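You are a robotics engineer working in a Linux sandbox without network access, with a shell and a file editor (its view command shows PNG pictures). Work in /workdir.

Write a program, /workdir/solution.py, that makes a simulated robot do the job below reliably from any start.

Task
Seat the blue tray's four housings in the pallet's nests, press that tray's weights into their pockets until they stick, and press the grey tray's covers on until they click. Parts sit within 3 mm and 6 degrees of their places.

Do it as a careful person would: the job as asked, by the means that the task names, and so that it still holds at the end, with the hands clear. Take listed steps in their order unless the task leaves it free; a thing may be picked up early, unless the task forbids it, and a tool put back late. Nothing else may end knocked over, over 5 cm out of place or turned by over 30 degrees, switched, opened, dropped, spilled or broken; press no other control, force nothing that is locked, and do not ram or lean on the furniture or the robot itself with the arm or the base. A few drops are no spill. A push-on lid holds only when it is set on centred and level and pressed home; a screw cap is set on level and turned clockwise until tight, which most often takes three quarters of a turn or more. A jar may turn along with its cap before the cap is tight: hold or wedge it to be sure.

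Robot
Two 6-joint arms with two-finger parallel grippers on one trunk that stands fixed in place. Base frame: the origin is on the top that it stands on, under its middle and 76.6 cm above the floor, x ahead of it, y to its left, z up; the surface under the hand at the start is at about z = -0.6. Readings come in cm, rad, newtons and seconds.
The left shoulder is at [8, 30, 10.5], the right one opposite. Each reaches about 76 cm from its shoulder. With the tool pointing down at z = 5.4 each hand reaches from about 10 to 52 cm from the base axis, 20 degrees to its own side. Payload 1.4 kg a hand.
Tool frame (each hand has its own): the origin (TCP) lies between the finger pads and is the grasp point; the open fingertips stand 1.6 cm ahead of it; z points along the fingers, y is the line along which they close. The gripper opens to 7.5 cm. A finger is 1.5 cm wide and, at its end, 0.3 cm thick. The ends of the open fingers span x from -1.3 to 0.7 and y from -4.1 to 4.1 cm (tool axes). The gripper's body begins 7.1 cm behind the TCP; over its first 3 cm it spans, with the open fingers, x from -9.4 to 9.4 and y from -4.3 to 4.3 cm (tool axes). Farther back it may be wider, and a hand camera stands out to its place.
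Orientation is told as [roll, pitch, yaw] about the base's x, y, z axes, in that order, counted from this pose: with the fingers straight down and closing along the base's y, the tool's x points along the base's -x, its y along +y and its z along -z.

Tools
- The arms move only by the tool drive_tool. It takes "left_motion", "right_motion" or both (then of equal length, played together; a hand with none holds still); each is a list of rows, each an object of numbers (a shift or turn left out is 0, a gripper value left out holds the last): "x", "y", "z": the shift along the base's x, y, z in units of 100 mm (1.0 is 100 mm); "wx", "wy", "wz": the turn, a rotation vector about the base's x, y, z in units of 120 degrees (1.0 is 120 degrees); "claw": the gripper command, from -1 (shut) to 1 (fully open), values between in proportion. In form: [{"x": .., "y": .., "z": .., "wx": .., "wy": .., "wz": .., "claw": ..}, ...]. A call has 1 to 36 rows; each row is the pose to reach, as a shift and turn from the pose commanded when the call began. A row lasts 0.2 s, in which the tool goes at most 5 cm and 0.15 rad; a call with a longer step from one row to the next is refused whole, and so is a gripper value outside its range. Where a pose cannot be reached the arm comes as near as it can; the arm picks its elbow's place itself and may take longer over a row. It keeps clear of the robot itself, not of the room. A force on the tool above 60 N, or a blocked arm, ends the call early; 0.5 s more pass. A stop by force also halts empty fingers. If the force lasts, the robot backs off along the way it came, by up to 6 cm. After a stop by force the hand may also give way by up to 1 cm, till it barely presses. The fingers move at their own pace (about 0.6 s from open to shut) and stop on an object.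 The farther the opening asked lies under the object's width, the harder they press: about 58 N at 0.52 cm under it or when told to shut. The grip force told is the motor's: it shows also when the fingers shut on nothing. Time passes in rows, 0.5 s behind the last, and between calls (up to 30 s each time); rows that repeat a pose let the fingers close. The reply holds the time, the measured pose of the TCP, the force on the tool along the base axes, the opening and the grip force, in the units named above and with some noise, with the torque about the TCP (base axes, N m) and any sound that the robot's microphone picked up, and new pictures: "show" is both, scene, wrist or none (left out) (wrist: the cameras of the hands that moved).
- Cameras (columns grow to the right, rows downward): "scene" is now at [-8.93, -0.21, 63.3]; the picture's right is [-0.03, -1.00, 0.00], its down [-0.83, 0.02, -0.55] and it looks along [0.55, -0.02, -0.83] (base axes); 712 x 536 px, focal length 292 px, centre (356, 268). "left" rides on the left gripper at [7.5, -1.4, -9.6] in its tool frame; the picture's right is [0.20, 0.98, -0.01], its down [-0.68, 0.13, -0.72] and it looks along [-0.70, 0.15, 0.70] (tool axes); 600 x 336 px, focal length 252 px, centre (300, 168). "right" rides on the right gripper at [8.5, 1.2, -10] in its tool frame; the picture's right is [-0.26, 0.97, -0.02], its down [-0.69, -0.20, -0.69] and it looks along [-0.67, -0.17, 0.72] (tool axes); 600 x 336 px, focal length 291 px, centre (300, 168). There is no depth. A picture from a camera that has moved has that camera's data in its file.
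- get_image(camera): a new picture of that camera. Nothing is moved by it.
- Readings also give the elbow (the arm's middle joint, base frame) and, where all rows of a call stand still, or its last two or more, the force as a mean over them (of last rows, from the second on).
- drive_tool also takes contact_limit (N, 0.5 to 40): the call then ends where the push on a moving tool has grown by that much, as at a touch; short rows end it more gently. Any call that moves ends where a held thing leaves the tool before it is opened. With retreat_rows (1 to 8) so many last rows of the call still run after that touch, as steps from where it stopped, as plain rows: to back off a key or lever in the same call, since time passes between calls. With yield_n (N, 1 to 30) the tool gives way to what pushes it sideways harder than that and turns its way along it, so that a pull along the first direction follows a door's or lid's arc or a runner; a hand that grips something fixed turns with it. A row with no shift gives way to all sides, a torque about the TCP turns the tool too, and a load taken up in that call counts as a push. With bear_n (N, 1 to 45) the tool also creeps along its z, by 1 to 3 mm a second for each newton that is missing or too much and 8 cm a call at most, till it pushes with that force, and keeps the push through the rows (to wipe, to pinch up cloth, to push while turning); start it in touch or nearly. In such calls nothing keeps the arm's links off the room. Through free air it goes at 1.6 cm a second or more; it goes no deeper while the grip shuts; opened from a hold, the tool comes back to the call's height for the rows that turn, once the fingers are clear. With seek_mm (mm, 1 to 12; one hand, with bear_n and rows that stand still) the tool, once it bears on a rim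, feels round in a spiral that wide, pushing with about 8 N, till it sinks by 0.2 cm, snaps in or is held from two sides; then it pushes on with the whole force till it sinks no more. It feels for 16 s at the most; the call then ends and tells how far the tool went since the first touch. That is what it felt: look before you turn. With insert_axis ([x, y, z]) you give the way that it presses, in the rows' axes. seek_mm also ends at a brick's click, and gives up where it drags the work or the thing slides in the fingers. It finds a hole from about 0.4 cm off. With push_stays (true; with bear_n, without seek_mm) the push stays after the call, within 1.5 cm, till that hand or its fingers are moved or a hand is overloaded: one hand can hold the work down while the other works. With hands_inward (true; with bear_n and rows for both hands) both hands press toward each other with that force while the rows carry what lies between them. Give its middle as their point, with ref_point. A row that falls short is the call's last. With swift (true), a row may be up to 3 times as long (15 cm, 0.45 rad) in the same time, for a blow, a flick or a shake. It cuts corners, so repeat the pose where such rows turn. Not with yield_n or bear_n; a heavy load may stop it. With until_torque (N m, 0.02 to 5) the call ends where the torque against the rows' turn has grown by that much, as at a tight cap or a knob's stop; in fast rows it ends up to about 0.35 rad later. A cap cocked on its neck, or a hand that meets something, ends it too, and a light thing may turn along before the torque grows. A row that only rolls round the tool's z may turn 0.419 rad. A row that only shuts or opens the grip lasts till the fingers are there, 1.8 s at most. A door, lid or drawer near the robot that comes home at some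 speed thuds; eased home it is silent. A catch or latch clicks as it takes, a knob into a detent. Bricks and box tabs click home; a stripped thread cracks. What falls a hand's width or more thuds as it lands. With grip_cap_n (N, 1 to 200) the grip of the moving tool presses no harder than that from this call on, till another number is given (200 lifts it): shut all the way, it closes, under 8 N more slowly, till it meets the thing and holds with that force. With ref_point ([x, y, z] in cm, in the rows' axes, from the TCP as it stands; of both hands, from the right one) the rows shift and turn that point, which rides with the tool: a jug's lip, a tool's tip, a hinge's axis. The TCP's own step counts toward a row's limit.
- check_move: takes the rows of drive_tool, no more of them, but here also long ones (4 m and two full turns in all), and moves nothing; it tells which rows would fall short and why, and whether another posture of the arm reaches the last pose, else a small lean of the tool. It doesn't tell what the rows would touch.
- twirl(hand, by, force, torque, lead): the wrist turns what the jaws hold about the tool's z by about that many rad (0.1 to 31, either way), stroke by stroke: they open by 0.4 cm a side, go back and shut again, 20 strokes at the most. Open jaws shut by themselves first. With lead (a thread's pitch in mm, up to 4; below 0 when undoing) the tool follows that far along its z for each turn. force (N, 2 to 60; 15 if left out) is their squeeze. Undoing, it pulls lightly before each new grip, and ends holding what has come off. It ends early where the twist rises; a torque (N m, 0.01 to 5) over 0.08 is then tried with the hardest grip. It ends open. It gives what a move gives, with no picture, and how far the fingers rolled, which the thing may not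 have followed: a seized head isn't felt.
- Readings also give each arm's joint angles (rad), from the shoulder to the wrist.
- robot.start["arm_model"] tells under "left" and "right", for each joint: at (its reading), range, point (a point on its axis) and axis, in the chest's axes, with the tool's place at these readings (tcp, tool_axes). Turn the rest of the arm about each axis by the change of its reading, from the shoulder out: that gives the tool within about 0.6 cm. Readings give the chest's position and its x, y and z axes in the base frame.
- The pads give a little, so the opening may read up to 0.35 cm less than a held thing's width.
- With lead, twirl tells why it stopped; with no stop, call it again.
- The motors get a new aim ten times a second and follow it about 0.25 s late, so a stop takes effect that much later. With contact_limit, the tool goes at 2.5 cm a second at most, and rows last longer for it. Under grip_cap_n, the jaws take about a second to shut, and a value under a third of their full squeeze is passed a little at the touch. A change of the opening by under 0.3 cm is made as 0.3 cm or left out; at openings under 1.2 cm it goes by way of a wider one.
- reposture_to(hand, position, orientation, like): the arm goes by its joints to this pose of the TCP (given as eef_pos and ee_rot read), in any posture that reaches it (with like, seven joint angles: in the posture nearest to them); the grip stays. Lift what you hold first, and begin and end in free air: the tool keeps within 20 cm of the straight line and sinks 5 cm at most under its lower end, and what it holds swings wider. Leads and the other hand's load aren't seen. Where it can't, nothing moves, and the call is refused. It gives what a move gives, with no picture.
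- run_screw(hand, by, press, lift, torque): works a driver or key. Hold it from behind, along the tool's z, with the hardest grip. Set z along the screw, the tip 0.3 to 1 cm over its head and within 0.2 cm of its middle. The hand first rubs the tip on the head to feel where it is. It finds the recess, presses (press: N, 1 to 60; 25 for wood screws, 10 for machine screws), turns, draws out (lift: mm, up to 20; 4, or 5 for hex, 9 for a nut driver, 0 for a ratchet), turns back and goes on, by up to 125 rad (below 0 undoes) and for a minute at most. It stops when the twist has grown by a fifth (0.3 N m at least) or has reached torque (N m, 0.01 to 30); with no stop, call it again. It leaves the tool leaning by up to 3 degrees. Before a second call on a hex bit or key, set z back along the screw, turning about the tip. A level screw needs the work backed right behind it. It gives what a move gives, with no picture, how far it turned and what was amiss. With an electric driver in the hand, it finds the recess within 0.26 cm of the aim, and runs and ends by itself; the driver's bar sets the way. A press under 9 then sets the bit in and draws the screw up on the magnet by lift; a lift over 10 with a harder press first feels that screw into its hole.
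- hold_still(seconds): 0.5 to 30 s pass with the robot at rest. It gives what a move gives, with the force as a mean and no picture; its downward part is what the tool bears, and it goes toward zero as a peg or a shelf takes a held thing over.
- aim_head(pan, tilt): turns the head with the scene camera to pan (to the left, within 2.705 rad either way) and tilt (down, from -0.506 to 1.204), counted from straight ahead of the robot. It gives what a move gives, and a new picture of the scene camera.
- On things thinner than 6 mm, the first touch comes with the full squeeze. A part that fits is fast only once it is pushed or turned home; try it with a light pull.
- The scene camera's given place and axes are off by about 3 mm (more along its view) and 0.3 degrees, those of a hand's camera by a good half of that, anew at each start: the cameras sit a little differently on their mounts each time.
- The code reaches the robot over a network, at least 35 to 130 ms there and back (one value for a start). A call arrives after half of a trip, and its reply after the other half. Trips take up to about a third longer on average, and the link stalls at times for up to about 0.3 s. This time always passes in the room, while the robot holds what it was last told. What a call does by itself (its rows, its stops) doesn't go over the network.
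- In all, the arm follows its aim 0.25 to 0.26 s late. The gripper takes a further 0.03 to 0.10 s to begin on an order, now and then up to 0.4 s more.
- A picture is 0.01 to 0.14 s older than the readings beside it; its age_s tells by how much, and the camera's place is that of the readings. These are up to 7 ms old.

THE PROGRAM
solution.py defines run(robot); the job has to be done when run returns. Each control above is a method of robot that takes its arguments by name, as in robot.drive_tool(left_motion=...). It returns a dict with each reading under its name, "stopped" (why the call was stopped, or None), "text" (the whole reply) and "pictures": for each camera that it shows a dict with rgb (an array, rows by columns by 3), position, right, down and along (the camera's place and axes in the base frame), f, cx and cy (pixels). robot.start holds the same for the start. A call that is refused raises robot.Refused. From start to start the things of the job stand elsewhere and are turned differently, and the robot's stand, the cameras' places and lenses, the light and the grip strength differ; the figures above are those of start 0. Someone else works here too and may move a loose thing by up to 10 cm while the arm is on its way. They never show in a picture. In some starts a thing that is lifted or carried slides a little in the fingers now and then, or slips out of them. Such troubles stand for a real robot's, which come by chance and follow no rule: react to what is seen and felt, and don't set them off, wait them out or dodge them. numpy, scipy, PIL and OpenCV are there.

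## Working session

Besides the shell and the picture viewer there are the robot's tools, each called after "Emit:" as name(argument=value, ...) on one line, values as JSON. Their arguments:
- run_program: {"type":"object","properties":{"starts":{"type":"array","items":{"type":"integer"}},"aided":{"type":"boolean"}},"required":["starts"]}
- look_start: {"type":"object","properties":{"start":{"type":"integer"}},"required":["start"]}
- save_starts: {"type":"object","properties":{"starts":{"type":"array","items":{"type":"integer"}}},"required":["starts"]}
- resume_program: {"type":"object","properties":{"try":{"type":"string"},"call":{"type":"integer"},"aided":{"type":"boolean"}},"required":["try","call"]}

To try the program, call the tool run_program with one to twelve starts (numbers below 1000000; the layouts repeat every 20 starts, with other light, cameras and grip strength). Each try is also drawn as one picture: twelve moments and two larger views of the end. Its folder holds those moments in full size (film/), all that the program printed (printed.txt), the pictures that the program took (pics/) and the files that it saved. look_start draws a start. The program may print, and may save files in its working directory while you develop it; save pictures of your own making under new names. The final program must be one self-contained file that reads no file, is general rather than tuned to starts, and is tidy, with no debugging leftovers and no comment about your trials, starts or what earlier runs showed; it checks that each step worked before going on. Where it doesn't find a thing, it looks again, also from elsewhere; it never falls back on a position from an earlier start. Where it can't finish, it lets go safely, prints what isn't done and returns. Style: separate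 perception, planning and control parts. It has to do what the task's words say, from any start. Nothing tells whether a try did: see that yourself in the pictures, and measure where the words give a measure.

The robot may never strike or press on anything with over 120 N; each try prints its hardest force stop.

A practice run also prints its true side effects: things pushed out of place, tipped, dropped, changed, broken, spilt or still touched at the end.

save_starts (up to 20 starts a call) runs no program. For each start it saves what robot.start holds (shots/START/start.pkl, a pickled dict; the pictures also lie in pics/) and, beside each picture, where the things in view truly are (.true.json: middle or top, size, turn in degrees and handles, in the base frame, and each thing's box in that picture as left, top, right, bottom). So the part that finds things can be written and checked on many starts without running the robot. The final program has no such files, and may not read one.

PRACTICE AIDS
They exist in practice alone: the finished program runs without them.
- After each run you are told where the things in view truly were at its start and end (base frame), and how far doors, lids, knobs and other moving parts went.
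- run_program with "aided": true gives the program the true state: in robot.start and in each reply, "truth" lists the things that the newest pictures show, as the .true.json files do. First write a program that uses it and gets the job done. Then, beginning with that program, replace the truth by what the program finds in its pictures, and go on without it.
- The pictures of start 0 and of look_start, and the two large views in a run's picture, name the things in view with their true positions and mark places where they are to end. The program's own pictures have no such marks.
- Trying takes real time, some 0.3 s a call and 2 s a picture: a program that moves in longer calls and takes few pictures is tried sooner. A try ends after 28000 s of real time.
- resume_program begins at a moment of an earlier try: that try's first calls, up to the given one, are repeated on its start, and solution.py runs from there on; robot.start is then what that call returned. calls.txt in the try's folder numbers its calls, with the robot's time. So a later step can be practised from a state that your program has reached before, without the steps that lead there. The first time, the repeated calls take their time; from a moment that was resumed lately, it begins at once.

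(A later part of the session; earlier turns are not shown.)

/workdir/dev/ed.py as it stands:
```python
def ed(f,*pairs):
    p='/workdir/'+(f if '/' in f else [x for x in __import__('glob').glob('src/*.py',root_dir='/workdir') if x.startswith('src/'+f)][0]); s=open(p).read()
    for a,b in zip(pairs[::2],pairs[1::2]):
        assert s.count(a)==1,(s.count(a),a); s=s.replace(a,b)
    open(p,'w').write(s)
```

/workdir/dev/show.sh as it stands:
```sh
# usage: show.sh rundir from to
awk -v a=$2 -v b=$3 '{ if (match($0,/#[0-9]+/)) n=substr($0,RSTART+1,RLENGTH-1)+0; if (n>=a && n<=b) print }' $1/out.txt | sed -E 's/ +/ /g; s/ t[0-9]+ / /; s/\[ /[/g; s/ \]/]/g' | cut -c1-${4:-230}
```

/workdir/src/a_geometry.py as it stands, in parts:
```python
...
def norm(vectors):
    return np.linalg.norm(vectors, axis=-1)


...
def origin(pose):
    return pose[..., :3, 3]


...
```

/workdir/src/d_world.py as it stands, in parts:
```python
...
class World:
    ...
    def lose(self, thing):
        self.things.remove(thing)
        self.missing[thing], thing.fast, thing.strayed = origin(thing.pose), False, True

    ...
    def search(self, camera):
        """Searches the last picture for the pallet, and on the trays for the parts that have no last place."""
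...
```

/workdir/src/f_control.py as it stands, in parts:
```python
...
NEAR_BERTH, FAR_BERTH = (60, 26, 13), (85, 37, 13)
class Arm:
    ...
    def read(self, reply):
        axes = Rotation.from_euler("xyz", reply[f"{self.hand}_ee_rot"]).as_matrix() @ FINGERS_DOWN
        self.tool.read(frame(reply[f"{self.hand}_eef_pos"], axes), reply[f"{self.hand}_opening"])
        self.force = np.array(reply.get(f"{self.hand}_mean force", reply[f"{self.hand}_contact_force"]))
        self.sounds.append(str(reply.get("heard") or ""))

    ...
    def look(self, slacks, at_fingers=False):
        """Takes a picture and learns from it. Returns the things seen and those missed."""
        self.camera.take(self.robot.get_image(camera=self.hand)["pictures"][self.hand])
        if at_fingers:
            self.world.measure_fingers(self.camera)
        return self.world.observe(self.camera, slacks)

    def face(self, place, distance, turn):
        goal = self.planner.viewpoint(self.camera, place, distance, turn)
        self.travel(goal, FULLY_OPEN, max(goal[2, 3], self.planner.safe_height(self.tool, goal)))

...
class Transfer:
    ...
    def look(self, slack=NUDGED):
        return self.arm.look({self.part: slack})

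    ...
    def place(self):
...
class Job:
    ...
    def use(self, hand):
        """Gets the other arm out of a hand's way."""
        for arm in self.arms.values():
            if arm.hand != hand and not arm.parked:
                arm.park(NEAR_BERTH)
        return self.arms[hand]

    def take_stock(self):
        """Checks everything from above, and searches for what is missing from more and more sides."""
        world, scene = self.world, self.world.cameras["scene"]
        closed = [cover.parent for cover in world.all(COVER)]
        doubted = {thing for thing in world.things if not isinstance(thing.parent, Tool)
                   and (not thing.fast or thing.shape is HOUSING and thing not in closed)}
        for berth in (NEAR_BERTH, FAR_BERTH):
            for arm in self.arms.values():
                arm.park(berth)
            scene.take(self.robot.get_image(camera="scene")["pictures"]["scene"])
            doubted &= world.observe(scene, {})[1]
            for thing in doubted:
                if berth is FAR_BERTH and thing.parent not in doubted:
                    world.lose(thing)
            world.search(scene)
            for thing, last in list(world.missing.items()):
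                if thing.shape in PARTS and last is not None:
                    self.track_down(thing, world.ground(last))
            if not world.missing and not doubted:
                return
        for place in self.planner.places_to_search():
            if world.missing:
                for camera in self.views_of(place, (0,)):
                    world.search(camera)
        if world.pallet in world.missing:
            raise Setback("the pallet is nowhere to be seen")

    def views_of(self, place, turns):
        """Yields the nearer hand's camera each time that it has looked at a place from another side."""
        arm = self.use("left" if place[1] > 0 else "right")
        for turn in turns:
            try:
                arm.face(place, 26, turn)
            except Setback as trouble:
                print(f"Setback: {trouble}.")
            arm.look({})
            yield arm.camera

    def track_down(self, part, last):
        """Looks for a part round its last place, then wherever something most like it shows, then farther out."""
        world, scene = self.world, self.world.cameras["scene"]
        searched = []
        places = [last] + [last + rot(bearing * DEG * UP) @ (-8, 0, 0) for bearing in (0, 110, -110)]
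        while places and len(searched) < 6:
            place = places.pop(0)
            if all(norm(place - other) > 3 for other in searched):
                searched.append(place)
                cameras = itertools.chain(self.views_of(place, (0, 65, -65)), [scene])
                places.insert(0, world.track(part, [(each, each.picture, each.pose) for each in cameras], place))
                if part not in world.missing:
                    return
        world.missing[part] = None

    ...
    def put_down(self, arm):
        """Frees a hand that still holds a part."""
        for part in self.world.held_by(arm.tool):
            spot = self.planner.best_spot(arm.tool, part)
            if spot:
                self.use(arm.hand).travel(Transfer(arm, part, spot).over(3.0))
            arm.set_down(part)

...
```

```bash
cd /workdir && cat src/c_vision.py src/b_shapes.py
```

```text
# =============================================================================
# Perception: edges in one picture
# =============================================================================

class Picture:
    """A camera picture, with the means to find edges of a given kind in it."""
    DIRECTIONS = 16

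    def __init__(self, data):
        self.rgb = cv2.GaussianBlur(np.asarray(data["rgb"], np.float32), (0, 0), 0.6)
        self.size = np.array(self.rgb.shape[1::-1])
        self.focal = data["f"]
        self.centre = np.array([data["cx"], data["cy"]]) - 0.5
        self.told = frame(data["position"], orthonormal([data["right"], data["down"], data["along"]]).T)
        self.blocked = np.zeros(self.rgb.shape[:2], np.uint8)
        self._gaps = {}

    def pixels(self, points):
        return points[..., :2] / np.maximum(points[..., 2:], 0.5) * self.focal + self.centre

    def at(self, image, pixels):
        where = np.clip(pixels + 0.5, 0, self.size - 1).astype(int)
        return image[where[..., 1], where[..., 0]]

    def shows(self, pixels):
        return ((pixels > 3) & (pixels < self.size - 4)).all(-1) & (self.at(self.blocked, pixels) == 0)

    def block_out(self, blocks):
        self.blocked[:] = 0
        for corners in self.pixels(blocks):
            cv2.fillConvexPoly(self.blocked, cv2.convexHull(np.round(corners).astype(np.int32)), 1)
        self.blocked = cv2.dilate(self.blocked, np.ones((9, 9), np.uint8))

    def trace(self, pose, outline):
        """An outline's pixels, their outward normals, and how they shift with a twist of its pose."""
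        points = apply(pose, outline.points)
        depth = np.maximum(points[:, 2], 0.5)
        slope = np.zeros((len(points), 2, 3))
        slope[:, 0, 0] = slope[:, 1, 1] = self.focal / depth
        slope[:, :, 2] = -points[:, :2] * (self.focal / depth ** 2)[:, None]
        slope = slope @ pose[:3, :3]
        normals = unit((slope @ outline.tangents[..., None])[..., 0])[:, ::-1] * [-1, 1]
        turning = np.cross(outline.points[:, None], slope)
        return self.pixels(points), normals, np.concatenate([slope, turning], 2)

    def edge_gaps(self, pixels, normals, cues):
        """How far each pixel lies from an edge of its direction and kind."""
        turns = np.arctan2(normals[..., 1], normals[..., 0]) / (2 * np.pi)
        direction = np.round(turns * self.DIRECTIONS).astype(int) % self.DIRECTIONS
        x, y = np.moveaxis(np.clip(pixels + 0.5, 0, self.size - 1).astype(int), -1, 0)
        where = (direction * self.size[1] + y) * self.size[0] + x
        gaps = np.empty(where.shape, np.float32)
        for cue in set(map(tuple, cues)):
            if cue not in self._gaps:
                self._gaps[cue] = np.array(list(self._gap_maps(np.array(cue))), np.float16).ravel()
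            which = (cues == cue).all(1)
            gaps[..., which] = self._gaps[cue][where[..., which]]
        return gaps

    def _gap_maps(self, cue):
        smooth = cv2.GaussianBlur(self.rgb, (0, 0), 0.7)
        light, warmth = smooth.mean(2), smooth[..., 0] - smooth[..., 2]
        edges = []
        for channel, kind in ((light, DARK + BAND), (-light, LIGHT), (warmth, COOL), (-warmth, WARM)):
            if cue @ kind:
                gx, gy = (cv2.Sobel(channel, cv2.CV_32F, *way) / (light + 40) * 1250 for way in ((1, 0), (0, 1)))
                found = np.nonzero(cv2.Canny(gx.astype(np.int16), gy.astype(np.int16), 120, 200, L2gradient=True))
                edges.append((*found, np.arctan2(gy[found], gx[found])))
        rows, columns, angles = map(np.concatenate, zip(*edges))
        for direction in np.arange(self.DIRECTIONS) * 2 * np.pi / self.DIRECTIONS:
            alike = np.cos(angles - direction) > 0.88
            free = np.ones(light.shape, np.uint8)
            free[rows[alike], columns[alike]] = 0
            yield cv2.distanceTransform(free, cv2.DIST_L2, 3)

    def nearest_edges(self, pixels, normals, cues, widths, reach):
        """The offset along each normal to the likeliest edge of its kind, and that edge's strength."""
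        offsets = np.arange(-reach - 0.5, reach + 0.6, 0.5)

        def colours(beyond):
            grid = pixels[:, None] + (offsets + np.reshape(beyond, (-1, 1)))[..., None] * normals[:, None]
            along = normals[:, None, ::-1] * [1, -1]
            return np.mean([cv2.remap(self.rgb, (grid + k * along).astype(np.float32), None, cv2.INTER_CUBIC,
                                      borderMode=cv2.BORDER_REPLICATE) for k in (-1.5, 0, 1.5)], axis=0)

        if cues[0] @ BAND:
            response = band_response(lambda beyond: colours(beyond).mean(2), widths)
        else:
            response = step_response(colours(-0.5), colours(0.5), cues)
        before, here, after = response[:, :-2], response[:, 1:-1], response[:, 2:]
        offsets = offsets[1:-1]
        merit = ((here >= before) & (here > after)) * here / (here + 0.08) * np.exp(-0.5 * (offsets / reach) ** 2)
        best = np.arange(len(pixels)), merit.argmax(1)
        found = merit[best] > 0
        fine = 0.25 * (after - before)[best] / np.maximum((2 * here - before - after)[best], 1e-6)
        return offsets[best[1]] + fine * found, here[best] * found

    def balanced(self):
        """The colours without the camera's cast, with white at about 1."""
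        colours = self.rgb.reshape(-1, 3)
        light = colours.mean(1)
        pale = colours[(light >= np.percentile(light, 75)) & (colours.max(1) < 250) & (np.ptp(colours, axis=1) < 0.25 * light)]
        cast = np.median(pale / pale.mean(1, keepdims=True), axis=0) if len(pale) else 1
        return self.rgb / cast / np.percentile(light, 97)


def step_response(inner, outer, cues):
    """Steps of shade and hue, weighted as in linear light, so that blur doesn't make bright things look larger."""
    def warmth(colours):
        return (colours[..., 0] - colours[..., 2]) / (colours.mean(2) + 40)

    inside, outside = inner.mean(2), outer.mean(2)
    middle = (inside.max(1) + inside.min(1))[:, None] / 2
    lighter, warmer = (outside - inside) / (middle + 40), warmth(outer) - warmth(inner)
    steps = norm(np.maximum(np.stack([lighter, -lighter, warmer, -warmer], 2), 0) * cues[:, None, :4])
    return steps * (np.maximum((inside + outside) / 2 + 10, 0) / (abs(middle) + 10)) ** 1.2


def band_response(light, widths):
    """Matches the two steps on either side of a grey band; the band's own shade is fitted, too."""
    half = widths / 2
    inside, outside = light(-half - 2), light(half + 2)
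    inner_step, outer_step = light(0.5 - half) - light(-0.5 - half), light(half + 0.5) - light(half - 0.5)
    overlap = np.exp(-(widths[:, None] / 2) ** 2)
    scale = (inside.min(1) + outside.max(1))[:, None] / 2 + 50
    responses = []
    for shade in np.median(inside.min(1)) + np.geomspace(15, 120, 10):
        rise, onward = np.maximum(shade - inside, 5), outside - shade
        size = np.sqrt(rise ** 2 + onward ** 2 + 2 * rise * onward * overlap + 1)
        responses.append(np.maximum(rise * inner_step + onward * outer_step, 0) / size / scale)
    return max(responses, key=lambda response: response.max(1).sum())


EDGE_NOISE = 0.9                # pixels; generous, as neighbouring points err alike


@dataclass
class Fit:
    pose: np.ndarray            # in the camera's frame
    covariance: np.ndarray
    support: float              # the share of the outline that lies on edges


def rough_twist(picture, outline, pose, covariance):
    """Searches the likely twists of a pose, ever more finely, for one that puts the outline on edges."""
    outline = outline.thinned(120)
    pixels, normals, slope = picture.trace(pose, outline)
    basis = np.linalg.cholesky(covariance)
    _, sizes, modes = np.linalg.svd((slope @ basis).reshape(-1, 6), full_matrices=False)
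    basis, sizes = basis @ modes.T, sizes / np.sqrt(len(outline)) + 1e-6
    if sizes[0] < 0.7:
        return np.zeros(6)
    shifts = (slope @ basis).reshape(-1, 6).T
    chance = np.random.default_rng(0)
    trials = chance.normal(size=(int(np.clip(250 * sizes[0], 500, 5000)), 6))
    trials *= np.where(sizes > 0.4 * sizes[0], 1.4, 0.8)
    for tolerance in np.geomspace(max(2.5, sizes[0] / 2), 2, 4 + int(2 * np.sqrt(sizes[0]))):
        moved = pixels + (trials @ shifts).reshape(len(trials), -1, 2)
        misses = np.minimum(picture.edge_gaps(moved, normals, outline.cues) / tolerance, 1)
        cost = np.where(picture.shows(moved), misses, 0.7).mean(1) + 0.004 * norm(trials) ** 2
        best = trials[np.argsort(cost)[:40]]
        scatter = chance.normal(size=(480, 6)) * np.minimum(0.6, 0.25 * tolerance / sizes)
        trials = np.r_[best, np.repeat(best, 12, 0) + scatter]
    return basis @ best[0]


def fit_outline(picture, outline, pose, covariance):
    """Fits an outline that is expected at a pose. A seventh unknown lets all its edges swell alike."""
    prior = np.linalg.inv(block_diag(covariance, 0.35 ** 2))
    change = np.r_[rough_twist(picture, outline, pose, covariance), 0]
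    for reach, slack in ((3.5, 2.0), (3, 1.2), (2.5, 0.8), (2, 0.7)):
        pixels, normals, slope = picture.trace(pose @ twist(change[:6]), outline)
        across = np.c_[(normals[:, None] @ slope)[:, 0], np.ones(len(outline))]
        widths = BAND_WIDTH * abs((across[:, :3] * np.cross(outline.tangents, UP)).sum(1))
        offsets, strengths = picture.nearest_edges(pixels, normals, outline.cues, widths, reach)
        offsets = offsets - change[6]
        shown = picture.shows(pixels)
        trust = shown * strengths ** 2 / (strengths ** 2 + 0.02 ** 2)
        step = np.zeros(7)
        for _ in range(4):
            weights = trust / (1 + ((offsets - across @ step) / slack) ** 2) ** 2 / EDGE_NOISE ** 2
            knowledge = across.T @ (across * weights[:, None]) + prior
            step = np.linalg.solve(knowledge, across.T @ (weights * offsets) - prior @ change)
        change = np.r_[untwist(twist(change[:6]) @ twist(step[:6])), change[6] + step[6]]
    on_edge = (abs(offsets - across @ step) < 1) & (trust > 0.4)
    support = on_edge.sum() / max(shown.sum(), 0.8 * len(outline))
    Fit.dev = change[6], outline, offsets - across @ step, weights  # DEV
    return Fit(pose @ twist(change[:6]), np.linalg.inv(knowledge)[:6, :6], support)


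def colour_masks(picture):
    """For each shape, where the picture has its colour and where it has that of its tray."""
    colours = picture.balanced()
    red, green, blue = np.moveaxis(colours, 2, 0)
    light, chroma = colours.mean(2), np.ptp(colours, axis=2)
    is_blue = (blue > 1.2 * green) & (blue > 1.4 * red) & (blue > 0.12)
    is_grey = chroma < 0.22 * light
    is_beige = (red > 1.05 * blue) & (red > 0.9 * green) & (light > 0.45)
    return {PALLET: (is_beige, None), HOUSING: ((light < 0.3) & (chroma < 0.07), is_blue),
            WEIGHT: ((light > 0.28) & (chroma < 0.33 * light), is_blue),
            COVER: (is_grey & (light > 0.6), is_grey & (light > 0.15))}


class Clues:
    """What one picture, taken from a known pose, tells about where a thing of some shape may be."""

    def __init__(self, picture, lens, shape, outline):
        self.picture, self.view, self.shape, self.outline = picture, inv(lens), shape, outline
        self.own_colour, self.tray_colour = colour_masks(picture)[shape]

    def share(self, mask, poses, points):
        """For each pose, the share of its points in view that fall on a mask."""
        pixels = self.picture.pixels(apply(self.view @ poses, points))
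        shown = self.picture.shows(pixels)
        return (self.picture.at(mask, pixels) & shown).sum(-1) / np.maximum(shown.sum(-1), 0.6 * len(points))

    def coloured(self, places):
        return places[self.share(self.own_colour, frame(places), self.shape.face) > 0.55]

    def on_tray(self, places):
        """Those places with the tray's colour round them; a weight must have it on opposite sides."""
        a, b, _ = self.shape.slices[0]
        feet = frame(places - 0.6 * self.shape.foot * UP)
        around = self.share(self.tray_colour, feet, oval(a + 1.2, b + 1.2, 0, count=24).points)
        fitting = around > (0.5 if self.shape is COVER else 0.2)
        if self.shape is WEIGHT:
            ring = apply(self.view @ frame(places), oval(b + 0.7, b + 0.7, 0, count=24).points)
            hits = self.picture.at(self.tray_colour, self.picture.pixels(ring))
            fitting &= (hits[:, :12] & hits[:, 12:]).any(1)
        return places[fitting]

    def mismatch(self, poses, detail, tolerance, unseen):
        """For each pose, how far so many points of the outline lie from edges: 1 is beyond the tolerance."""
        picture, outline, local = self.picture, self.outline.thinned(detail), self.view @ poses
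        points = apply(local, outline.points)
        pixels = picture.pixels(points)
        normals = (picture.pixels(apply(local, outline.points + 0.1 * outline.tangents)) - pixels)[..., ::-1] * [-1, 1]
        reach = np.maximum(2, tolerance * picture.focal / points[..., 2])
        misses = np.minimum(picture.edge_gaps(pixels, normals, outline.cues) / reach, 1)
        eyes = origin(inv(local))[:, None]
        misses[~picture.shows(pixels) | (unit(eyes)[..., 2] < 0.3)] = unseen
        return np.average(misses, axis=1, weights=outline.shown_to(eyes))

    def sweep(self, places):
        """Tries many level poses at the places; yields those that match, the best first."""
        yaws = np.arange(-90, 90, 9) * DEG
        costs = np.array([self.mismatch(level(places, yaw), 110, 0.65, 0.8) for yaw in yaws])
        for _ in range(12):
            if costs.min(initial=1) > (0.7 if self.shape is PALLET else 0.52):
                return
            turn, best = np.unravel_index(costs.argmin(), costs.shape)
            yield level(places[best], yaws[turn])
            costs[:, norm(places - places[best]) < 2] = 1


def hunt(all_clues, ground, taken):
    """The pose near a point on the table, level or not, that best suits several pictures, and its mismatch."""
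    shape, chance, count = all_clues[0].shape, np.random.default_rng(0), 100_000
    length, width, _ = shape.slices[0]

    def rate(poses, detail, tolerance):
        edges = np.mean([clues.mismatch(poses, detail, tolerance, 0.65) for clues in all_clues], axis=0)
        colours = np.array([clues.share(clues.own_colour, poses, shape.face) for clues in all_clues])
        return (edges + 0.4 * np.maximum(0.8 - colours, 0).mean(0) + 0.15 * tilt_of(poses) ** 2
                + sum(norm(origin(poses - other)) < 0.9 * width for other in taken))

    places = apply(level(ground, chance.uniform(-np.pi, np.pi, count)),
                   np.c_[12 * chance.random(count) ** 0.7, np.zeros(count), shape.foot + 5 * chance.random(count)][:, None])
    poses = frame(places[:, 0], rot(chance.normal(size=(count, 3)) * FLAT * 16 * DEG))
    poses = poses @ level((0, 0, 0), chance.uniform(-np.pi / 2, np.pi / 2, count))
    costs = np.concatenate([rate(some, 32, 1.0) for some in np.split(poses, 50)])
    stride = 0.3 * np.array([1, 1, 1, 2.5 / length, 2.5 / length, 1.5 / length])
    for kept, tolerance in np.geomspace((600, 1.0), (25, 0.25), 24):
        steps = chance.normal(size=(12 * int(kept), 6)) * stride * tolerance
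        steps[::12] = 0
        poses = np.repeat(poses[np.argsort(costs)[:int(kept)]], 12, 0) @ twist(steps)
        costs = rate(poses, 72, tolerance)
        best = np.arange(0, len(poses), 12) + costs.reshape(-1, 12).argmin(1)
        poses, costs = poses[best], costs[best]
    return poses[costs.argmin()], costs.min()


# =============================================================================
# Shapes of the parts and of the fingers
# =============================================================================

# What the inner side of an edge looks like against the outer side. BAND is the
# housing's rim: a narrow grey strip with black inside it.
DARK, LIGHT, COOL, WARM, BAND = np.eye(5)
BAND_WIDTH = 0.16
NEAR, ALL, FAR = 1, 0, -1
OVAL, SQUARE = 2.245, 12.0


@dataclass
class Outline:
    """Points on edges that run counter-clockwise, and from which side they show."""
    points: np.ndarray
    tangents: np.ndarray
    cues: np.ndarray
    sides: np.ndarray

    def __len__(self):
        return len(self.points)

    def __getitem__(self, which):
        return Outline(*(field[which] for field in vars(self).values()))

    def moved(self, shift):
        return Outline(self.points + shift, self.tangents, self.cues, self.sides)

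    def stretched(self, factors):
        return Outline(self.points * factors, unit(self.tangents * factors), self.cues, self.sides)

    def thinned(self, count):
        return self[np.unique(np.linspace(0, len(self) - 1, count).astype(int))]

    def shown_to(self, eye):
        facing = (np.cross(self.tangents, UP) * unit(eye - self.points)).sum(-1)
        return self.sides * (facing - 0.05) >= 0


def joined(*outlines):
    return Outline(*map(np.concatenate, zip(*(vars(each).values() for each in outlines))))


def oval(a, b, z, cue=DARK, side=ALL, count=80):
    angles = (np.arange(count) + 0.5) * 2 * np.pi / count
    circle = np.c_[np.cos(angles), np.sin(angles)]
    points = circle * [a, b] / np.linalg.norm(circle, OVAL, axis=1, keepdims=True)
    points = np.c_[points, np.full(count, z)]
    tangents = unit(np.roll(points, -1, 0) - np.roll(points, 1, 0))
    return Outline(points, tangents, np.tile(cue, (count, 1)), np.full(count, side))


def polyline(corners, step, cue, side=ALL):
    corners, pieces = np.array(corners, float), []
    for a, b in zip(corners, corners[1:]):
        count = max(3, round(norm(b - a) / step))
        pieces.append(Outline(np.linspace(a, b, count + 2)[1:-1], np.tile(unit(b - a), (count, 1)),
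                              np.tile(cue, (count, 1)), np.full(count, side)))
    return joined(*pieces)


def oblong(a, b, z, step, cue, side=ALL):
    return polyline([(a, b, z), (-a, b, z), (-a, -b, z), (a, -b, z), (a, b, z)], step, cue, side)


def within(points, a, b, power=OVAL):
    return abs(points[..., 0] / a) ** power + abs(points[..., 1] / b) ** power < 1


@dataclass(eq=False)
class Shape:
    """A thing's form. Its origin lies in the middle of its main edge, x along its length."""
    name: str
    outline: Outline
    slices: list                # level sections (half length, half width, z), the widest first
    foot: float                 # how far it reaches below the origin
    top: float = 0.0            # and above it
    rest: float = 0.0           # the origin's usual height over the table
    hollow: float = 0.0         # how deep one can look into it
    power: float = OVAL
    middles: tuple = ((0, 0, 0),)
    from_afar: Outline = None   # what shows of it when its fine edges don't
    astray: Outline = None      # and what shows of it on a ground of any colour

    @property
    def face(self):
        """Points on it that have its colour."""
        a, b, _ = self.slices[0]
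        inner = 0.6 if self.power == SQUARE else 0.85
        return joined(*map(oval(inner * a, inner * b, 0, count=12).moved, self.middles)).points

    def hides(self, points, eye, own):
        """Which of the points, its own or another thing's, it keeps from the eye (all in its own frame)."""
        hidden = np.zeros(len(points), bool)
        rays = (eye - points) / np.maximum(eye[2] - points[:, 2:], 1e-3)
        for middle in self.middles:
            ends = points - middle
            behind = np.any([(ends[:, 2] < z - (0.3 if own else 0))
                             & within(ends + rays * (z - ends[:, 2:]), a + 0.15, b + 0.15, self.power)
                             for a, b, z in self.slices], axis=0)
            in_hollow = ((ends[:, 2] > -self.hollow) & within(ends, 4.9, 3.85)
                         & within(ends - rays * ends[:, 2:], 4.9, 3.85))
            hidden |= behind & ~in_hollow
        return hidden

    def contains(self, points, gap):
        """Which of the points lie in its body or within a gap of its sides."""
        (a, b, z), inside = self.slices[0], False
        for middle in self.middles:
            ends = points - middle
            in_hollow = (ends[..., 2] > -self.hollow) & within(ends, a - 0.5 - gap, b - 0.5 - gap)
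            inside = inside | (within(ends, a + gap, b + gap, self.power) & (ends[..., 2] < z) & ~in_hollow)
        return inside


NESTS = tuple((x, y, 0) for x in (-6.25, 6.25) for y in (-5.25, 5.25))
NEST = joined(oval(5.82, 4.76, -0.03, LIGHT + WARM, FAR, 48), oval(5.82, 4.76, -0.15, LIGHT + WARM, NEAR, 48),
              oval(5.285, 4.23, 0, DARK, count=48), oval(3.845, 2.79, -1.365, COOL, count=48))
PALLET = Shape("pallet", joined(*map(NEST.moved, NESTS), oblong(12.58, 10.53, -1.44, 1.4, LIGHT)),
               [(5.85, 4.8, 0)], foot=2.55, rest=2.55, hollow=1.5, middles=NESTS)
HOUSING = Shape("housing", oval(5.222, 4.164, 0, BAND, count=120),
                [(5.3, 4.25, 0), (5.3, 4.25, -1.9), (4.4, 3.4, -3.0)], foot=3.6, rest=4.4, hollow=2.1,
                from_afar=joined(oval(5.2, 4.15, 0, DARK, FAR), oval(5.05, 4.0, -1.8, DARK, NEAR)))
WEIGHT = Shape("weight", joined(oblong(2.205, 1.105, 0, 0.22, LIGHT + WARM, FAR),
                                oblong(2.2, 1.1, -0.04, 0.22, LIGHT + WARM, NEAR)),
               [(2.2, 1.1, 0)], foot=0.5, rest=2.08, power=SQUARE,
               astray=oblong(1, 1, -0.03, 0.125, LIGHT + DARK + WARM).stretched((2.2, 1.1, 1)))
COVER = Shape("cover", joined(oval(5.32, 4.265, 0, LIGHT, FAR), oval(5.335, 4.28, -0.07, LIGHT, NEAR),
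                              oval(2.96, 1.91, 0.23, DARK, count=48)),
              [(5.35, 4.3, 0.1), (5.1, 4.05, -0.85), (1.15, 1.15, 0.9)], foot=0.85, top=0.9, rest=1.21)

# The leaflet stands behind the pallet and leans backward; its origin is its lower left corner.
LEAFLET_WIDTH, LEAFLET_RISE = 42.0, np.array([15.2, 0.0, 26.4])
LEAFLET = polyline([(0, 0, 0), (0, -LEAFLET_WIDTH, 0), LEAFLET_RISE - (0, LEAFLET_WIDTH, 0), LEAFLET_RISE, (0, 0, 0)],
                   1.0, LIGHT)

PARTS = (HOUSING, WEIGHT, COVER)
# Where each part's origin belongs: over its nest's top, or over its housing's rim.
SEAT_HEIGHT = {HOUSING: 2.25, WEIGHT: -1.5, COVER: 0.25}

FULLY_OPEN = 7.5
FINGERTIP = np.array([0.05, 0.0, 1.55])
# A finger's sections in the tool frame: z, x from, x to, thickness.
FINGER_SECTIONS = ((1.55, -0.45, 0.65, 0.26), (-1.22, -2.9, 0.67, 0.74),
                   (-5.6, -4.0, 0.69, 2.56), (-7.5, -4.0, 0.69, 2.6))
# The corners of the gripper's rail and body that come down first when it leans.
UNDERSIDE = [*itertools.product((-9.4, -7, 7, 9.4), (-2.5, 2.5), [-6.5]), *itertools.product((-4.3, 4.3), (-6, 6), [-5])]


def open_fingers():
    """The outline that the fully open fingers show to the hand's camera."""
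    corners = np.array([(-3.0, 0.08, -1.35), (-0.45, 0.01, 1.51), (0.55, 0.02, 1.55), (0.65, 0.26, 1.55),
                        (0.667, 0.742, -1.22), (0.686, 2.557, -5.6)]) + [0, FULLY_OPEN / 2, 0]
    return joined(polyline(corners[::-1], 0.3, DARK), polyline(corners * [1, -1, 1], 0.3, DARK))


def hand_hull():
    """Points all over the hand above its fingers: its rail, body, camera and wrist."""
    boxes = (((-9.4, -7, 7, 9.4), (-2.5, 2.5), (-7, -10)), ((-4.3, 0, 4.3), (-6, -3, 3, 6), (-5.5, -9)),
             ((7, 11), (-3.5, 3.5), (-9, -13)), ((-4, 0, 4), (-4, 0, 4), (-13, -17, -21)))
    return np.array([point for box in boxes for point in itertools.product(*box)])


def gripper_blocks(opening):
    """The gripper as convex blocks, each given by its corners in the tool frame."""
    blocks = [list(itertools.product((-9.4, 0.3), (-4.6, 4.6), (-6.9, -9.0)))]
    for side in (-1, 1):
        for pair in zip(FINGER_SECTIONS, FINGER_SECTIONS[1:]):
            blocks.append([(x, side * (opening / 2 + y), z)
                           for z, x0, x1, thick in pair for x in (x0, x1) for y in (0, thick)])
    return np.array(blocks)
```

```bash
cd /workdir && cat dev/ov.py | head -20; python3 dev/ov.py runs/019_start19 100,209 600,380,960,640 2
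```

```text
import sys,cv2,numpy as np
d=sys.argv[1]; ns=list(map(int,sys.argv[2].split(','))); x0,y0,x1,y1=map(int,(sys.argv[3] if len(sys.argv)>3 else '0,0,1200,672').split(',')); k=float(sys.argv[4]) if len(sys.argv)>4 else 1
ims=[cv2.resize(cv2.imread(f'{d}/ov/{n:04d}.jpg')[y0:y1,x0:x1],None,fx=k,fy=k,interpolation=cv2.INTER_CUBIC if k>1 else cv2.INTER_AREA) for n in ns]
for i,n in zip(ims,ns): cv2.putText(i,str(n),(4,i.shape[0]-6),0,.6,(0,255,255),2)
c=max(1,min(len(ims),1600//ims[0].shape[1]))
while len(ims)%c: ims.append(ims[0]*0)
cv2.imwrite('/workdir/v/a.png',np.vstack([np.hstack(ims[i:i+c]) for i in range(0,len(ims),c)]))
```

View /workdir/v/a.png

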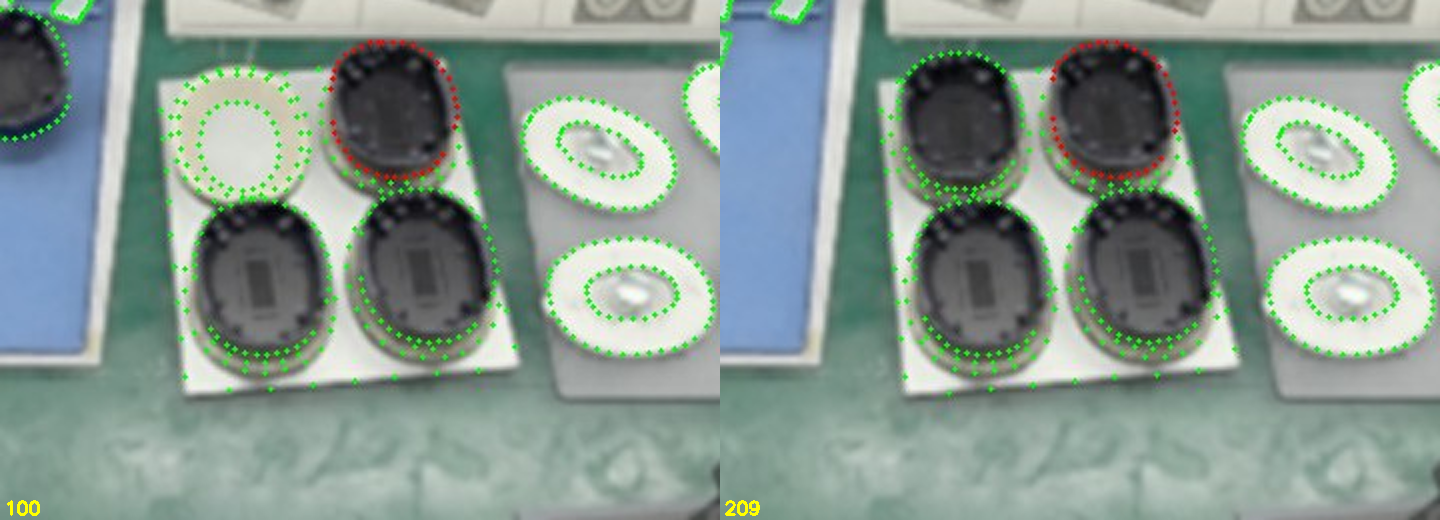

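```bash
cd /workdir && python3 - <<'E'
exec(open('dev/ed.py').read())
ed('f', '''                if berth is FAR_BERTH and thing.parent not in doubted:
                    world.lose(thing)
''','''                if berth is FAR_BERTH and thing.parent not in doubted and not self.shows_from_near(thing):
                    world.lose(thing)
''',
'''            if world.missing:
                for camera in self.views_of(place, (0,)):
                    world.search(camera)
''','''            if world.missing:
                world.search(self.inspect(place)[0])
''',
'''    def views_of(self, place, turns):
        """Yields the nearer hand's camera each time that it has looked at a place from another side."""
        arm = self.use("left" if place[1] > 0 else "right")
        for turn in turns:
            try:
                arm.face(place, 26, turn)
            except Setback as trouble:
                print(f"Setback: {trouble}.")
            arm.look({})
            yield arm.camera
''','''    def inspect(self, place, turn=0):
        """Looks at a place with the nearer hand. Returns its camera and the things seen."""
        arm = self.use("left" if place[1] > 0 else "right")
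        self.put_down(arm)
        try:
            arm.face(place, 26, turn)
        except Setback as trouble:
            print(f"Setback: {trouble}.")
        return arm.camera, arm.look({})[0]

    def shows_from_near(self, thing):
        return any(thing in self.inspect(origin(thing.pose), turn)[1] for turn in (0, 40))
''',
'''                cameras = itertools.chain(self.views_of(place, (0, 65, -65)), [scene])
''','''                cameras = itertools.chain((self.inspect(place, turn)[0] for turn in (0, 65, -65)), [scene])
''')
E
grep -n -E "STOP|stopped|would meet|blocked" runs/019_start*/out.txt | cut -c1-330 | head; sh dev/show.sh runs/019_start19 533 590 200
```

```text
runs/019_start19/out.txt:897:  #598 t892 bring.travel.slippery r14 [ 24.43 -38.86   9.34] e [ -0.92 -23.31  -1.02] F [ 0  0 -2] o 0.0 stopped in row 5 (right hand): the held thing left the tool; the commanded pose is now the measured one
 #533 bring.travel.slippery r15 [37.34 -15.01 10.4] e [-0.07 0.02 0.] F [-3 -1 -1] o 2.07
 #534 LOOK C13:94/0.85/1 C10:70/0.97/1
 H4 err [-0.24 -0.1 0.1] yaw 0.1 tilt 0.8/0 W8 err [-0.04 -0.12 0.06] yaw 0.0 tilt 0.6/0 C13 err [0.09 -0.17 -0.01] yaw -0.0 tilt 1.5/1 inhand [-0.03 -0.01 -0. 0.17 0.23 -0.21]
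> lower right C13 [37.43 -15.11 4.55] (0, 0)
 #535 settle.steer.slippery r5 [37.18 -15.16 7.52] e [-0.24 -0.04 0.26] F [0 0 0] o 2.07
 #536 settle.steer.slippery r2 [37.27 -15.13 7.27] e [-0.18 -0.03 -0.01] F [-5 -1 -1] o 2.07
 #537 settle.steer.slippery r2 [37.36 -15.09 7.22] e [-0.09 0.01 -0.06] F [-4 -1 -1] o 2.07
 #538 settle.steer.slippery r2 [37.42 -15.13 7.19] e [-0.03 -0.03 -0.09] F [-4 -1 -1] o 2.07
 #539 LOOK C13:95/0.84/0 C10:62/1.00/0
 H4 err [-0.24 -0.11 0.1] yaw 0.1 tilt 0.8/0 W8 err [-0.04 -0.13 0.06] yaw 0.0 tilt 0.6/0 C13 err [0.12 -0.21 0.08] yaw -0.2 tilt 0.4/0 inhand [-0.02 -0.02 -0.01 0.12 0.23 -0.17]
 #540 lower.steer.slippery r2 [37.59 -15.04 7.17] e [0.12 0.08 0.09] F [0 0 1] o 2.07
 #541 lower.steer.slippery r2 [37.54 -15.19 6.94] e [0.08 -0.07 0.02] F [0 0 1] o 2.07
 #542 lower.steer.slippery r2 [37.42 -15.13 6.76] e [-0.03 -0.02 0.01] F [3 0 2] o 2.07
 #543 lower.steer.slippery r2 [37.44 -15.13 6.7] e [-0.01 -0.03 0.12] F [1 0 2] o 2.07
 #544 lower.steer.slippery r2 [37.53 -15.11 6.59] e [0.08 -0.01 0.18] F [1 0 5] o 2.07
 #545 lower.steer.slippery r2 [37.49 -15.06 6.51] e [0.04 0.04 0.27] F [-2 -2 11] o 2.07
< lower offset [0.06 0.19 0.38 0.25] [0.03 0.05 0.19]
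 #546 press_home.push.slippery r3 [37.48 -15.11 6.48] e [-0.01 -0.05 -0.03] F [3 0 16] o 2.07
 #547 press_home.push.slippery r3 [37.38 -15.17 6.26] e [-0.11 -0.11 -0.25] F [0 0 25] o 2.07
 #548 press_home.push.slippery r3 [37.23 -15.24 5.82] e [-0.26 -0.18 -0.69] F [4 2 30] o 2.15
 #549 press_home.push.slippery r3 [37.23 -15.27 5.68] e [-0.26 -0.21 -0.83] F [1 0 40] o 2.15
 #550 press_home.push.slippery r3 [37.17 -15.27 5.58] e [-0.32 -0.21 -0.93] F [8 1 56] o 2.15
 #551 press_home.push.slippery r4 [37.37 -15.02 6.58] e [-0.12 0.04 0.07] F [-1 0 2] o 2.15
 #552 rise.steer.slippery r4 [37.44 -15. 8.9] e [0.06 0.02 -0.18] F [0 0 -2] o 2.15
 #553 LOOK C13:93/0.84/5 C10:68/0.98/2
 H4 err [-0.25 -0.1 0.1] yaw 1.2 tilt 0.8/0 W8 err [-0.05 -0.12 0.06] yaw 1.0 tilt 0.6/0 C13 err [0.04 -0.19 0.07] yaw 0.4 tilt 2.5/3 inhand [-0.04 0.01 0.01 -0.06 3.42 -0.01]
> lower right C13 [37.42 -15.1 4.55] (0, 0)
 #554 settle.steer.slippery r3 [36.93 -15.03 7.29] e [-0.33 -0.02 0.07] F [4 1 0] o 2.15
 #555 settle.steer.slippery r2 [37.12 -15.07 7.31] e [-0.2 0. 0.1] F [-3 -1 0] o 2.15
 #556 settle.steer.slippery r2 [37.23 -15.1 7.32] e [-0.1 -0.02 0.11] F [-5 -2 -1] o 2.15
 #557 settle.steer.slippery r2 [37.26 -15.1 7.28] e [-0.07 -0.02 0.07] F [-4 -1 -1] o 2.15
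 #558 settle.steer.slippery r2 [37.3 -15.09 7.23] e [-0.03 -0.01 0.02] F [-4 -2 -2] o 2.15
 #559 LOOK C13:92/0.83/1 C10:63/1.00/1
 H4 err [-0.25 -0.1 0.1] yaw 1.1 tilt 0.9/0 W8 err [-0.05 -0.12 0.06] yaw 1.0 tilt 0.7/0 C13 err [0.07 -0.21 0.06] yaw 0.5 tilt 0.6/1 inhand [-0.02 0. -0. 0.02 3.61 -0.08]
 #560 settle.steer.slippery r2 [37.51 -15.16 7.15] e [0.13 0.01 -0.05] F [3 1 0] o 2.15
 #561 settle.steer.slippery r2 [37.47 -15.17 7.12] e [0.11 -0.02 -0.08] F [3 1 1] o 2.15
 #562 settle.steer.slippery r2 [37.37 -15.13 7.09] e [0.02 0.02 -0.11] F [2 1 -1] o 2.15
 #563 LOOK C13:94/0.85/0 C10:62/0.98/0
 H4 err [-0.25 -0.1 0.1] yaw 1.1 tilt 0.9/0 W8 err [-0.05 -0.12 0.06] yaw 1.0 tilt 0.7/0 C13 err [0.09 -0.14 0.01] yaw 0.5 tilt 0.3/0 inhand [-0.02 0. -0.01 0.05 3.69 -0.16]
 #564 lower.steer.slippery r2 [37.31 -15.15 6.99] e [-0.03 -0.07 -0.06] F [2 1 0] o 2.15
 #565 lower.steer.slippery r2 [37.35 -15.1 6.96] e [0.02 -0.01 0.08] F [4 1 0] o 2.15
 #566 lower.steer.slippery r2 [37.36 -15.05 6.81] e [0.04 0.04 0.1] F [0 1 1] o 2.15
 #567 lower.steer.slippery r2 [37.22 -15.14 6.71] e [-0.1 -0.05 0.18] F [5 0 8] o 2.15
< lower offset [0.11 0.44 0.53 0.25] [-0.11 -0.04 0.44]
 #568 press_home.push.slippery r3 [37.16 -15.23 6.13] e [-0.06 -0.09 -0.58] F [5 1 29] o 2.15
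 #569 press_home.push.slippery r3 [37.06 -15.3 5.74] e [-0.16 -0.16 -0.97] F [5 2 35] o 2.15
 #570 press_home.push.slippery r3 [37.03 -15.3 5.62] e [-0.19 -0.16 -1.09] F [3 0 44] o 2.15
 #571 press_home.push.slippery r3 [37.04 -15.34 5.57] e [-0.18 -0.2 -1.14] F [2 -1 50] o 2.15
 #572 press_home.push.slippery r4 [37.26 -15.1 6.59] e [0.04 0.04 -0.12] F [2 -1 0] o 2.15
 #573 rise.steer.slippery r4 [37.25 -15.12 8.79] e [-0.02 -0.02 -0.3] F [0 0 -2] o 2.15
 #574 LOOK C13:93/0.84/5 C10:66/1.00/1
 H4 err [-0.25 -0.1 0.1] yaw 2.1 tilt 0.9/0 W8 err [-0.05 -0.12 0.06] yaw 2.0 tilt 0.7/0 C13 err [0.1 -0.16 0.12] yaw 0.6 tilt 2.9/4 inhand [-0.03 0.03 0.02 1.14 6.65 0.08]
> lower right C13 [37.42 -15.1 4.55] (-0.16, 0)
 #575 settle.steer.slippery r3 [37.07 -15.07 7.31] e [-0.29 -0.01 0.16] F [4 2 0] o 2.15
 #576 settle.steer.slippery r2 [37.26 -15.14 7.27] e [-0.13 -0.02 0.14] F [1 0 1] o 2.15
 #577 settle.steer.slippery r2 [37.34 -15.09 7.22] e [-0.05 0.03 0.09] F [-4 -2 -1] o 2.15
 #578 LOOK C13:95/0.84/2 C10:62/1.00/0
 H4 err [-0.25 -0.09 0.1] yaw 2.1 tilt 0.9/0 W8 err [-0.05 -0.11 0.06] yaw 2.0 tilt 0.7/0 C13 err [0.1 -0.15 0.05] yaw 0.5 tilt 0.7/1 inhand [-0.02 0.02 0.02 1.31 6.85 -0.2]
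 #579 lower.steer.slippery r2 [37.42 -15.14 7.11] e [0.07 -0.08 0.18] F [0 0 1] o 2.15
 #580 lower.steer.slippery r2 [37.35 -15.06 6.77] e [-0. 0. 0.] F [0 0 2] o 2.15
 #581 lower.steer.slippery r2 [37.42 -15.09 6.67] e [0.07 -0.02 0.07] F [0 1 1] o 2.15
 #582 lower.steer.slippery r2 [37.43 -15.01 6.37] e [0.08 0.06 -0.06] F [0 -1 1] o 2.15
 #583 lower.steer.slippery r2 [37.45 -15.07 6.31] e [0.1 0.01 0.04] F [4 0 7] o 2.15
< lower offset [0.24 0.13 0.31 0.32] [0.24 -0.03 0.14]
 #584 press_home.push.slippery r3 [37.25 -15.22 5.75] e [-0.2 -0.15 -0.56] F [2 0 27] o 2.15
 #585 press_home.push.slippery r3 [37.24 -15.3 5.39] e [-0.21 -0.23 -0.92] F [3 1 34] o 2.15 heard: snap
 #586 press_home.push.slippery r4 [37.47 -15.06 6.23] e [0.02 0.01 -0.08] F [-3 -2 -4] o 2.15
> let_go right C13 [37.42 -15.1 4.55]
 #587 release.grip.slippery r3 [37.49 -15.11 6.28] e [0.04 -0.04 -0.03] F [-2 -1 0] o 3.15
 #588 rise.steer.slippery r3 [37.45 -15.13 7.52] e [-0.04 -0.02 -0.26] F [0 0 -2] o 3.15
 #589 LOOK C13:96/0.87/5 C10:63/0.98/3
 H4 err [-0.15 -0.08 0.1] yaw 0.4 tilt 0.8/0 W8 err [0.04 -0.1 0.06] yaw 0.2 tilt 0.6/0 C13 err [-0.08 -0.1 -0.] yaw 0.3 tilt 0.6/0
< let_go offset [0.06 0. 0.21 0.1] [0.06 -0.02 0.]
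> confirm_snap right C13 [37.52 -15.09 4.55]
< confirm_snap offset [0. 0. 0. 0.] [0. 0. 0.]
< transfer offset [0. 0. 0. 0.] [0. 0. 0.]
> transfer right C11 [25.39 -15.55 4.55]
 #590 pick.travel.slippery r13 [23.85 -39.72 6.61] e [-0.33 -0. 0.13] F [0 -1 2] o 3.15
```

```bash
cd /workdir && cat > dev/covstat.py <<'E'
import glob,re,sys
for f in sorted(glob.glob('runs/01[5-9]_start*/out.txt')+glob.glob('runs/02*_start*/out.txt')):
    L=open(f).read().split('\n'); out=[]
    for i,l in enumerate(L):
        m=re.match(r'> place (\w+) (C\d+) \[(.*)\]',l)
        if m and float(m.group(3).split()[2])>3:
            j=i+1
            while j<len(L) and not L[j].startswith(('> transfer','> take_stock')): j+=1
            B=L[i:j]; n=sum(x.startswith('> lower') for x in B)
            if not n: continue
            looks=[k for k,x in enumerate(B) if 'LOOK' in x]; h=re.search(r'(H\d) err',B[looks[0]+1])
            fl=next(k for k,x in enumerate(B) if x.startswith('< lower')) if any(x.startswith('< lower') for x in B) else len(B)
            seen=''.join('H' if h and h.group(1)+':' in B[k] else 'p' if 'P0' in B[k] else '-' for k in looks if k<fl)
            last=B[[k for k in looks if k<fl][-1]+1]; e=re.findall(r'([HC])\d+ err \[(.*?)\]',last)
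            import numpy as np
            e=dict((a,np.array(b.split(),float)) for a,b in e); d=np.linalg.norm((e['C']-e['H'])[:2]) if len(e)==2 else -1
            out.append(f"{m.group(1)[0]}:{seen:4s} {d:.2f} x{n}")
    print(f.split('/')[1].ljust(12),' | '.join(out))
E
python3 dev/covstat.py; python3 dev/ov.py runs/019_start19 534,539 0,0,1200,672 0.6
```

```text
015_start0   
015_start10  
015_start14  
015_start7   
016_start14  
016_start2   
016_start3   
016_start4   r:pp   0.07 x1 | r:ppp  0.15 x1 | r:pp   0.05 x1 | r:pp   0.01 x1
016_start6   r:pp   0.12 x1 | r:pp   0.13 x1 | r:pp   0.14 x1 | r:ppp  0.07 x1
016_start8   l:H-   0.14 x5 | l:ppppp 0.23 x1 | r:pp   0.07 x1 | r:pp   0.09 x1
017_start11  
017_start12  
017_start13  
017_start15  
017_start16  
017_start17  
017_start3   
017_start9   
019_start11  r:---  0.13 x1 | r:Hpp  0.20 x1 | r:Hpp  0.03 x1 | r:--p  0.12 x1
019_start13  l:-p   0.12 x1 | r:Hpp  0.07 x1 | r:Hpp  0.05 x1 | r:Hpp  0.04 x1
019_start16  r:pp   0.12 x1 | l:-pp  0.10 x1
019_start18  r:pp   0.04 x1 | r:pp   0.14 x1 | r:pp   0.09 x1 | r:--   0.06 x1
019_start19  r:Hp   0.18 x2 | r:ppp  0.16 x1 | r:--   0.37 x3 | r:-p   0.06 x1
019_start3   r:ppp  0.01 x1 | r:-p   0.05 x1 | r:--   0.17 x1 | r:--   0.11 x1
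```

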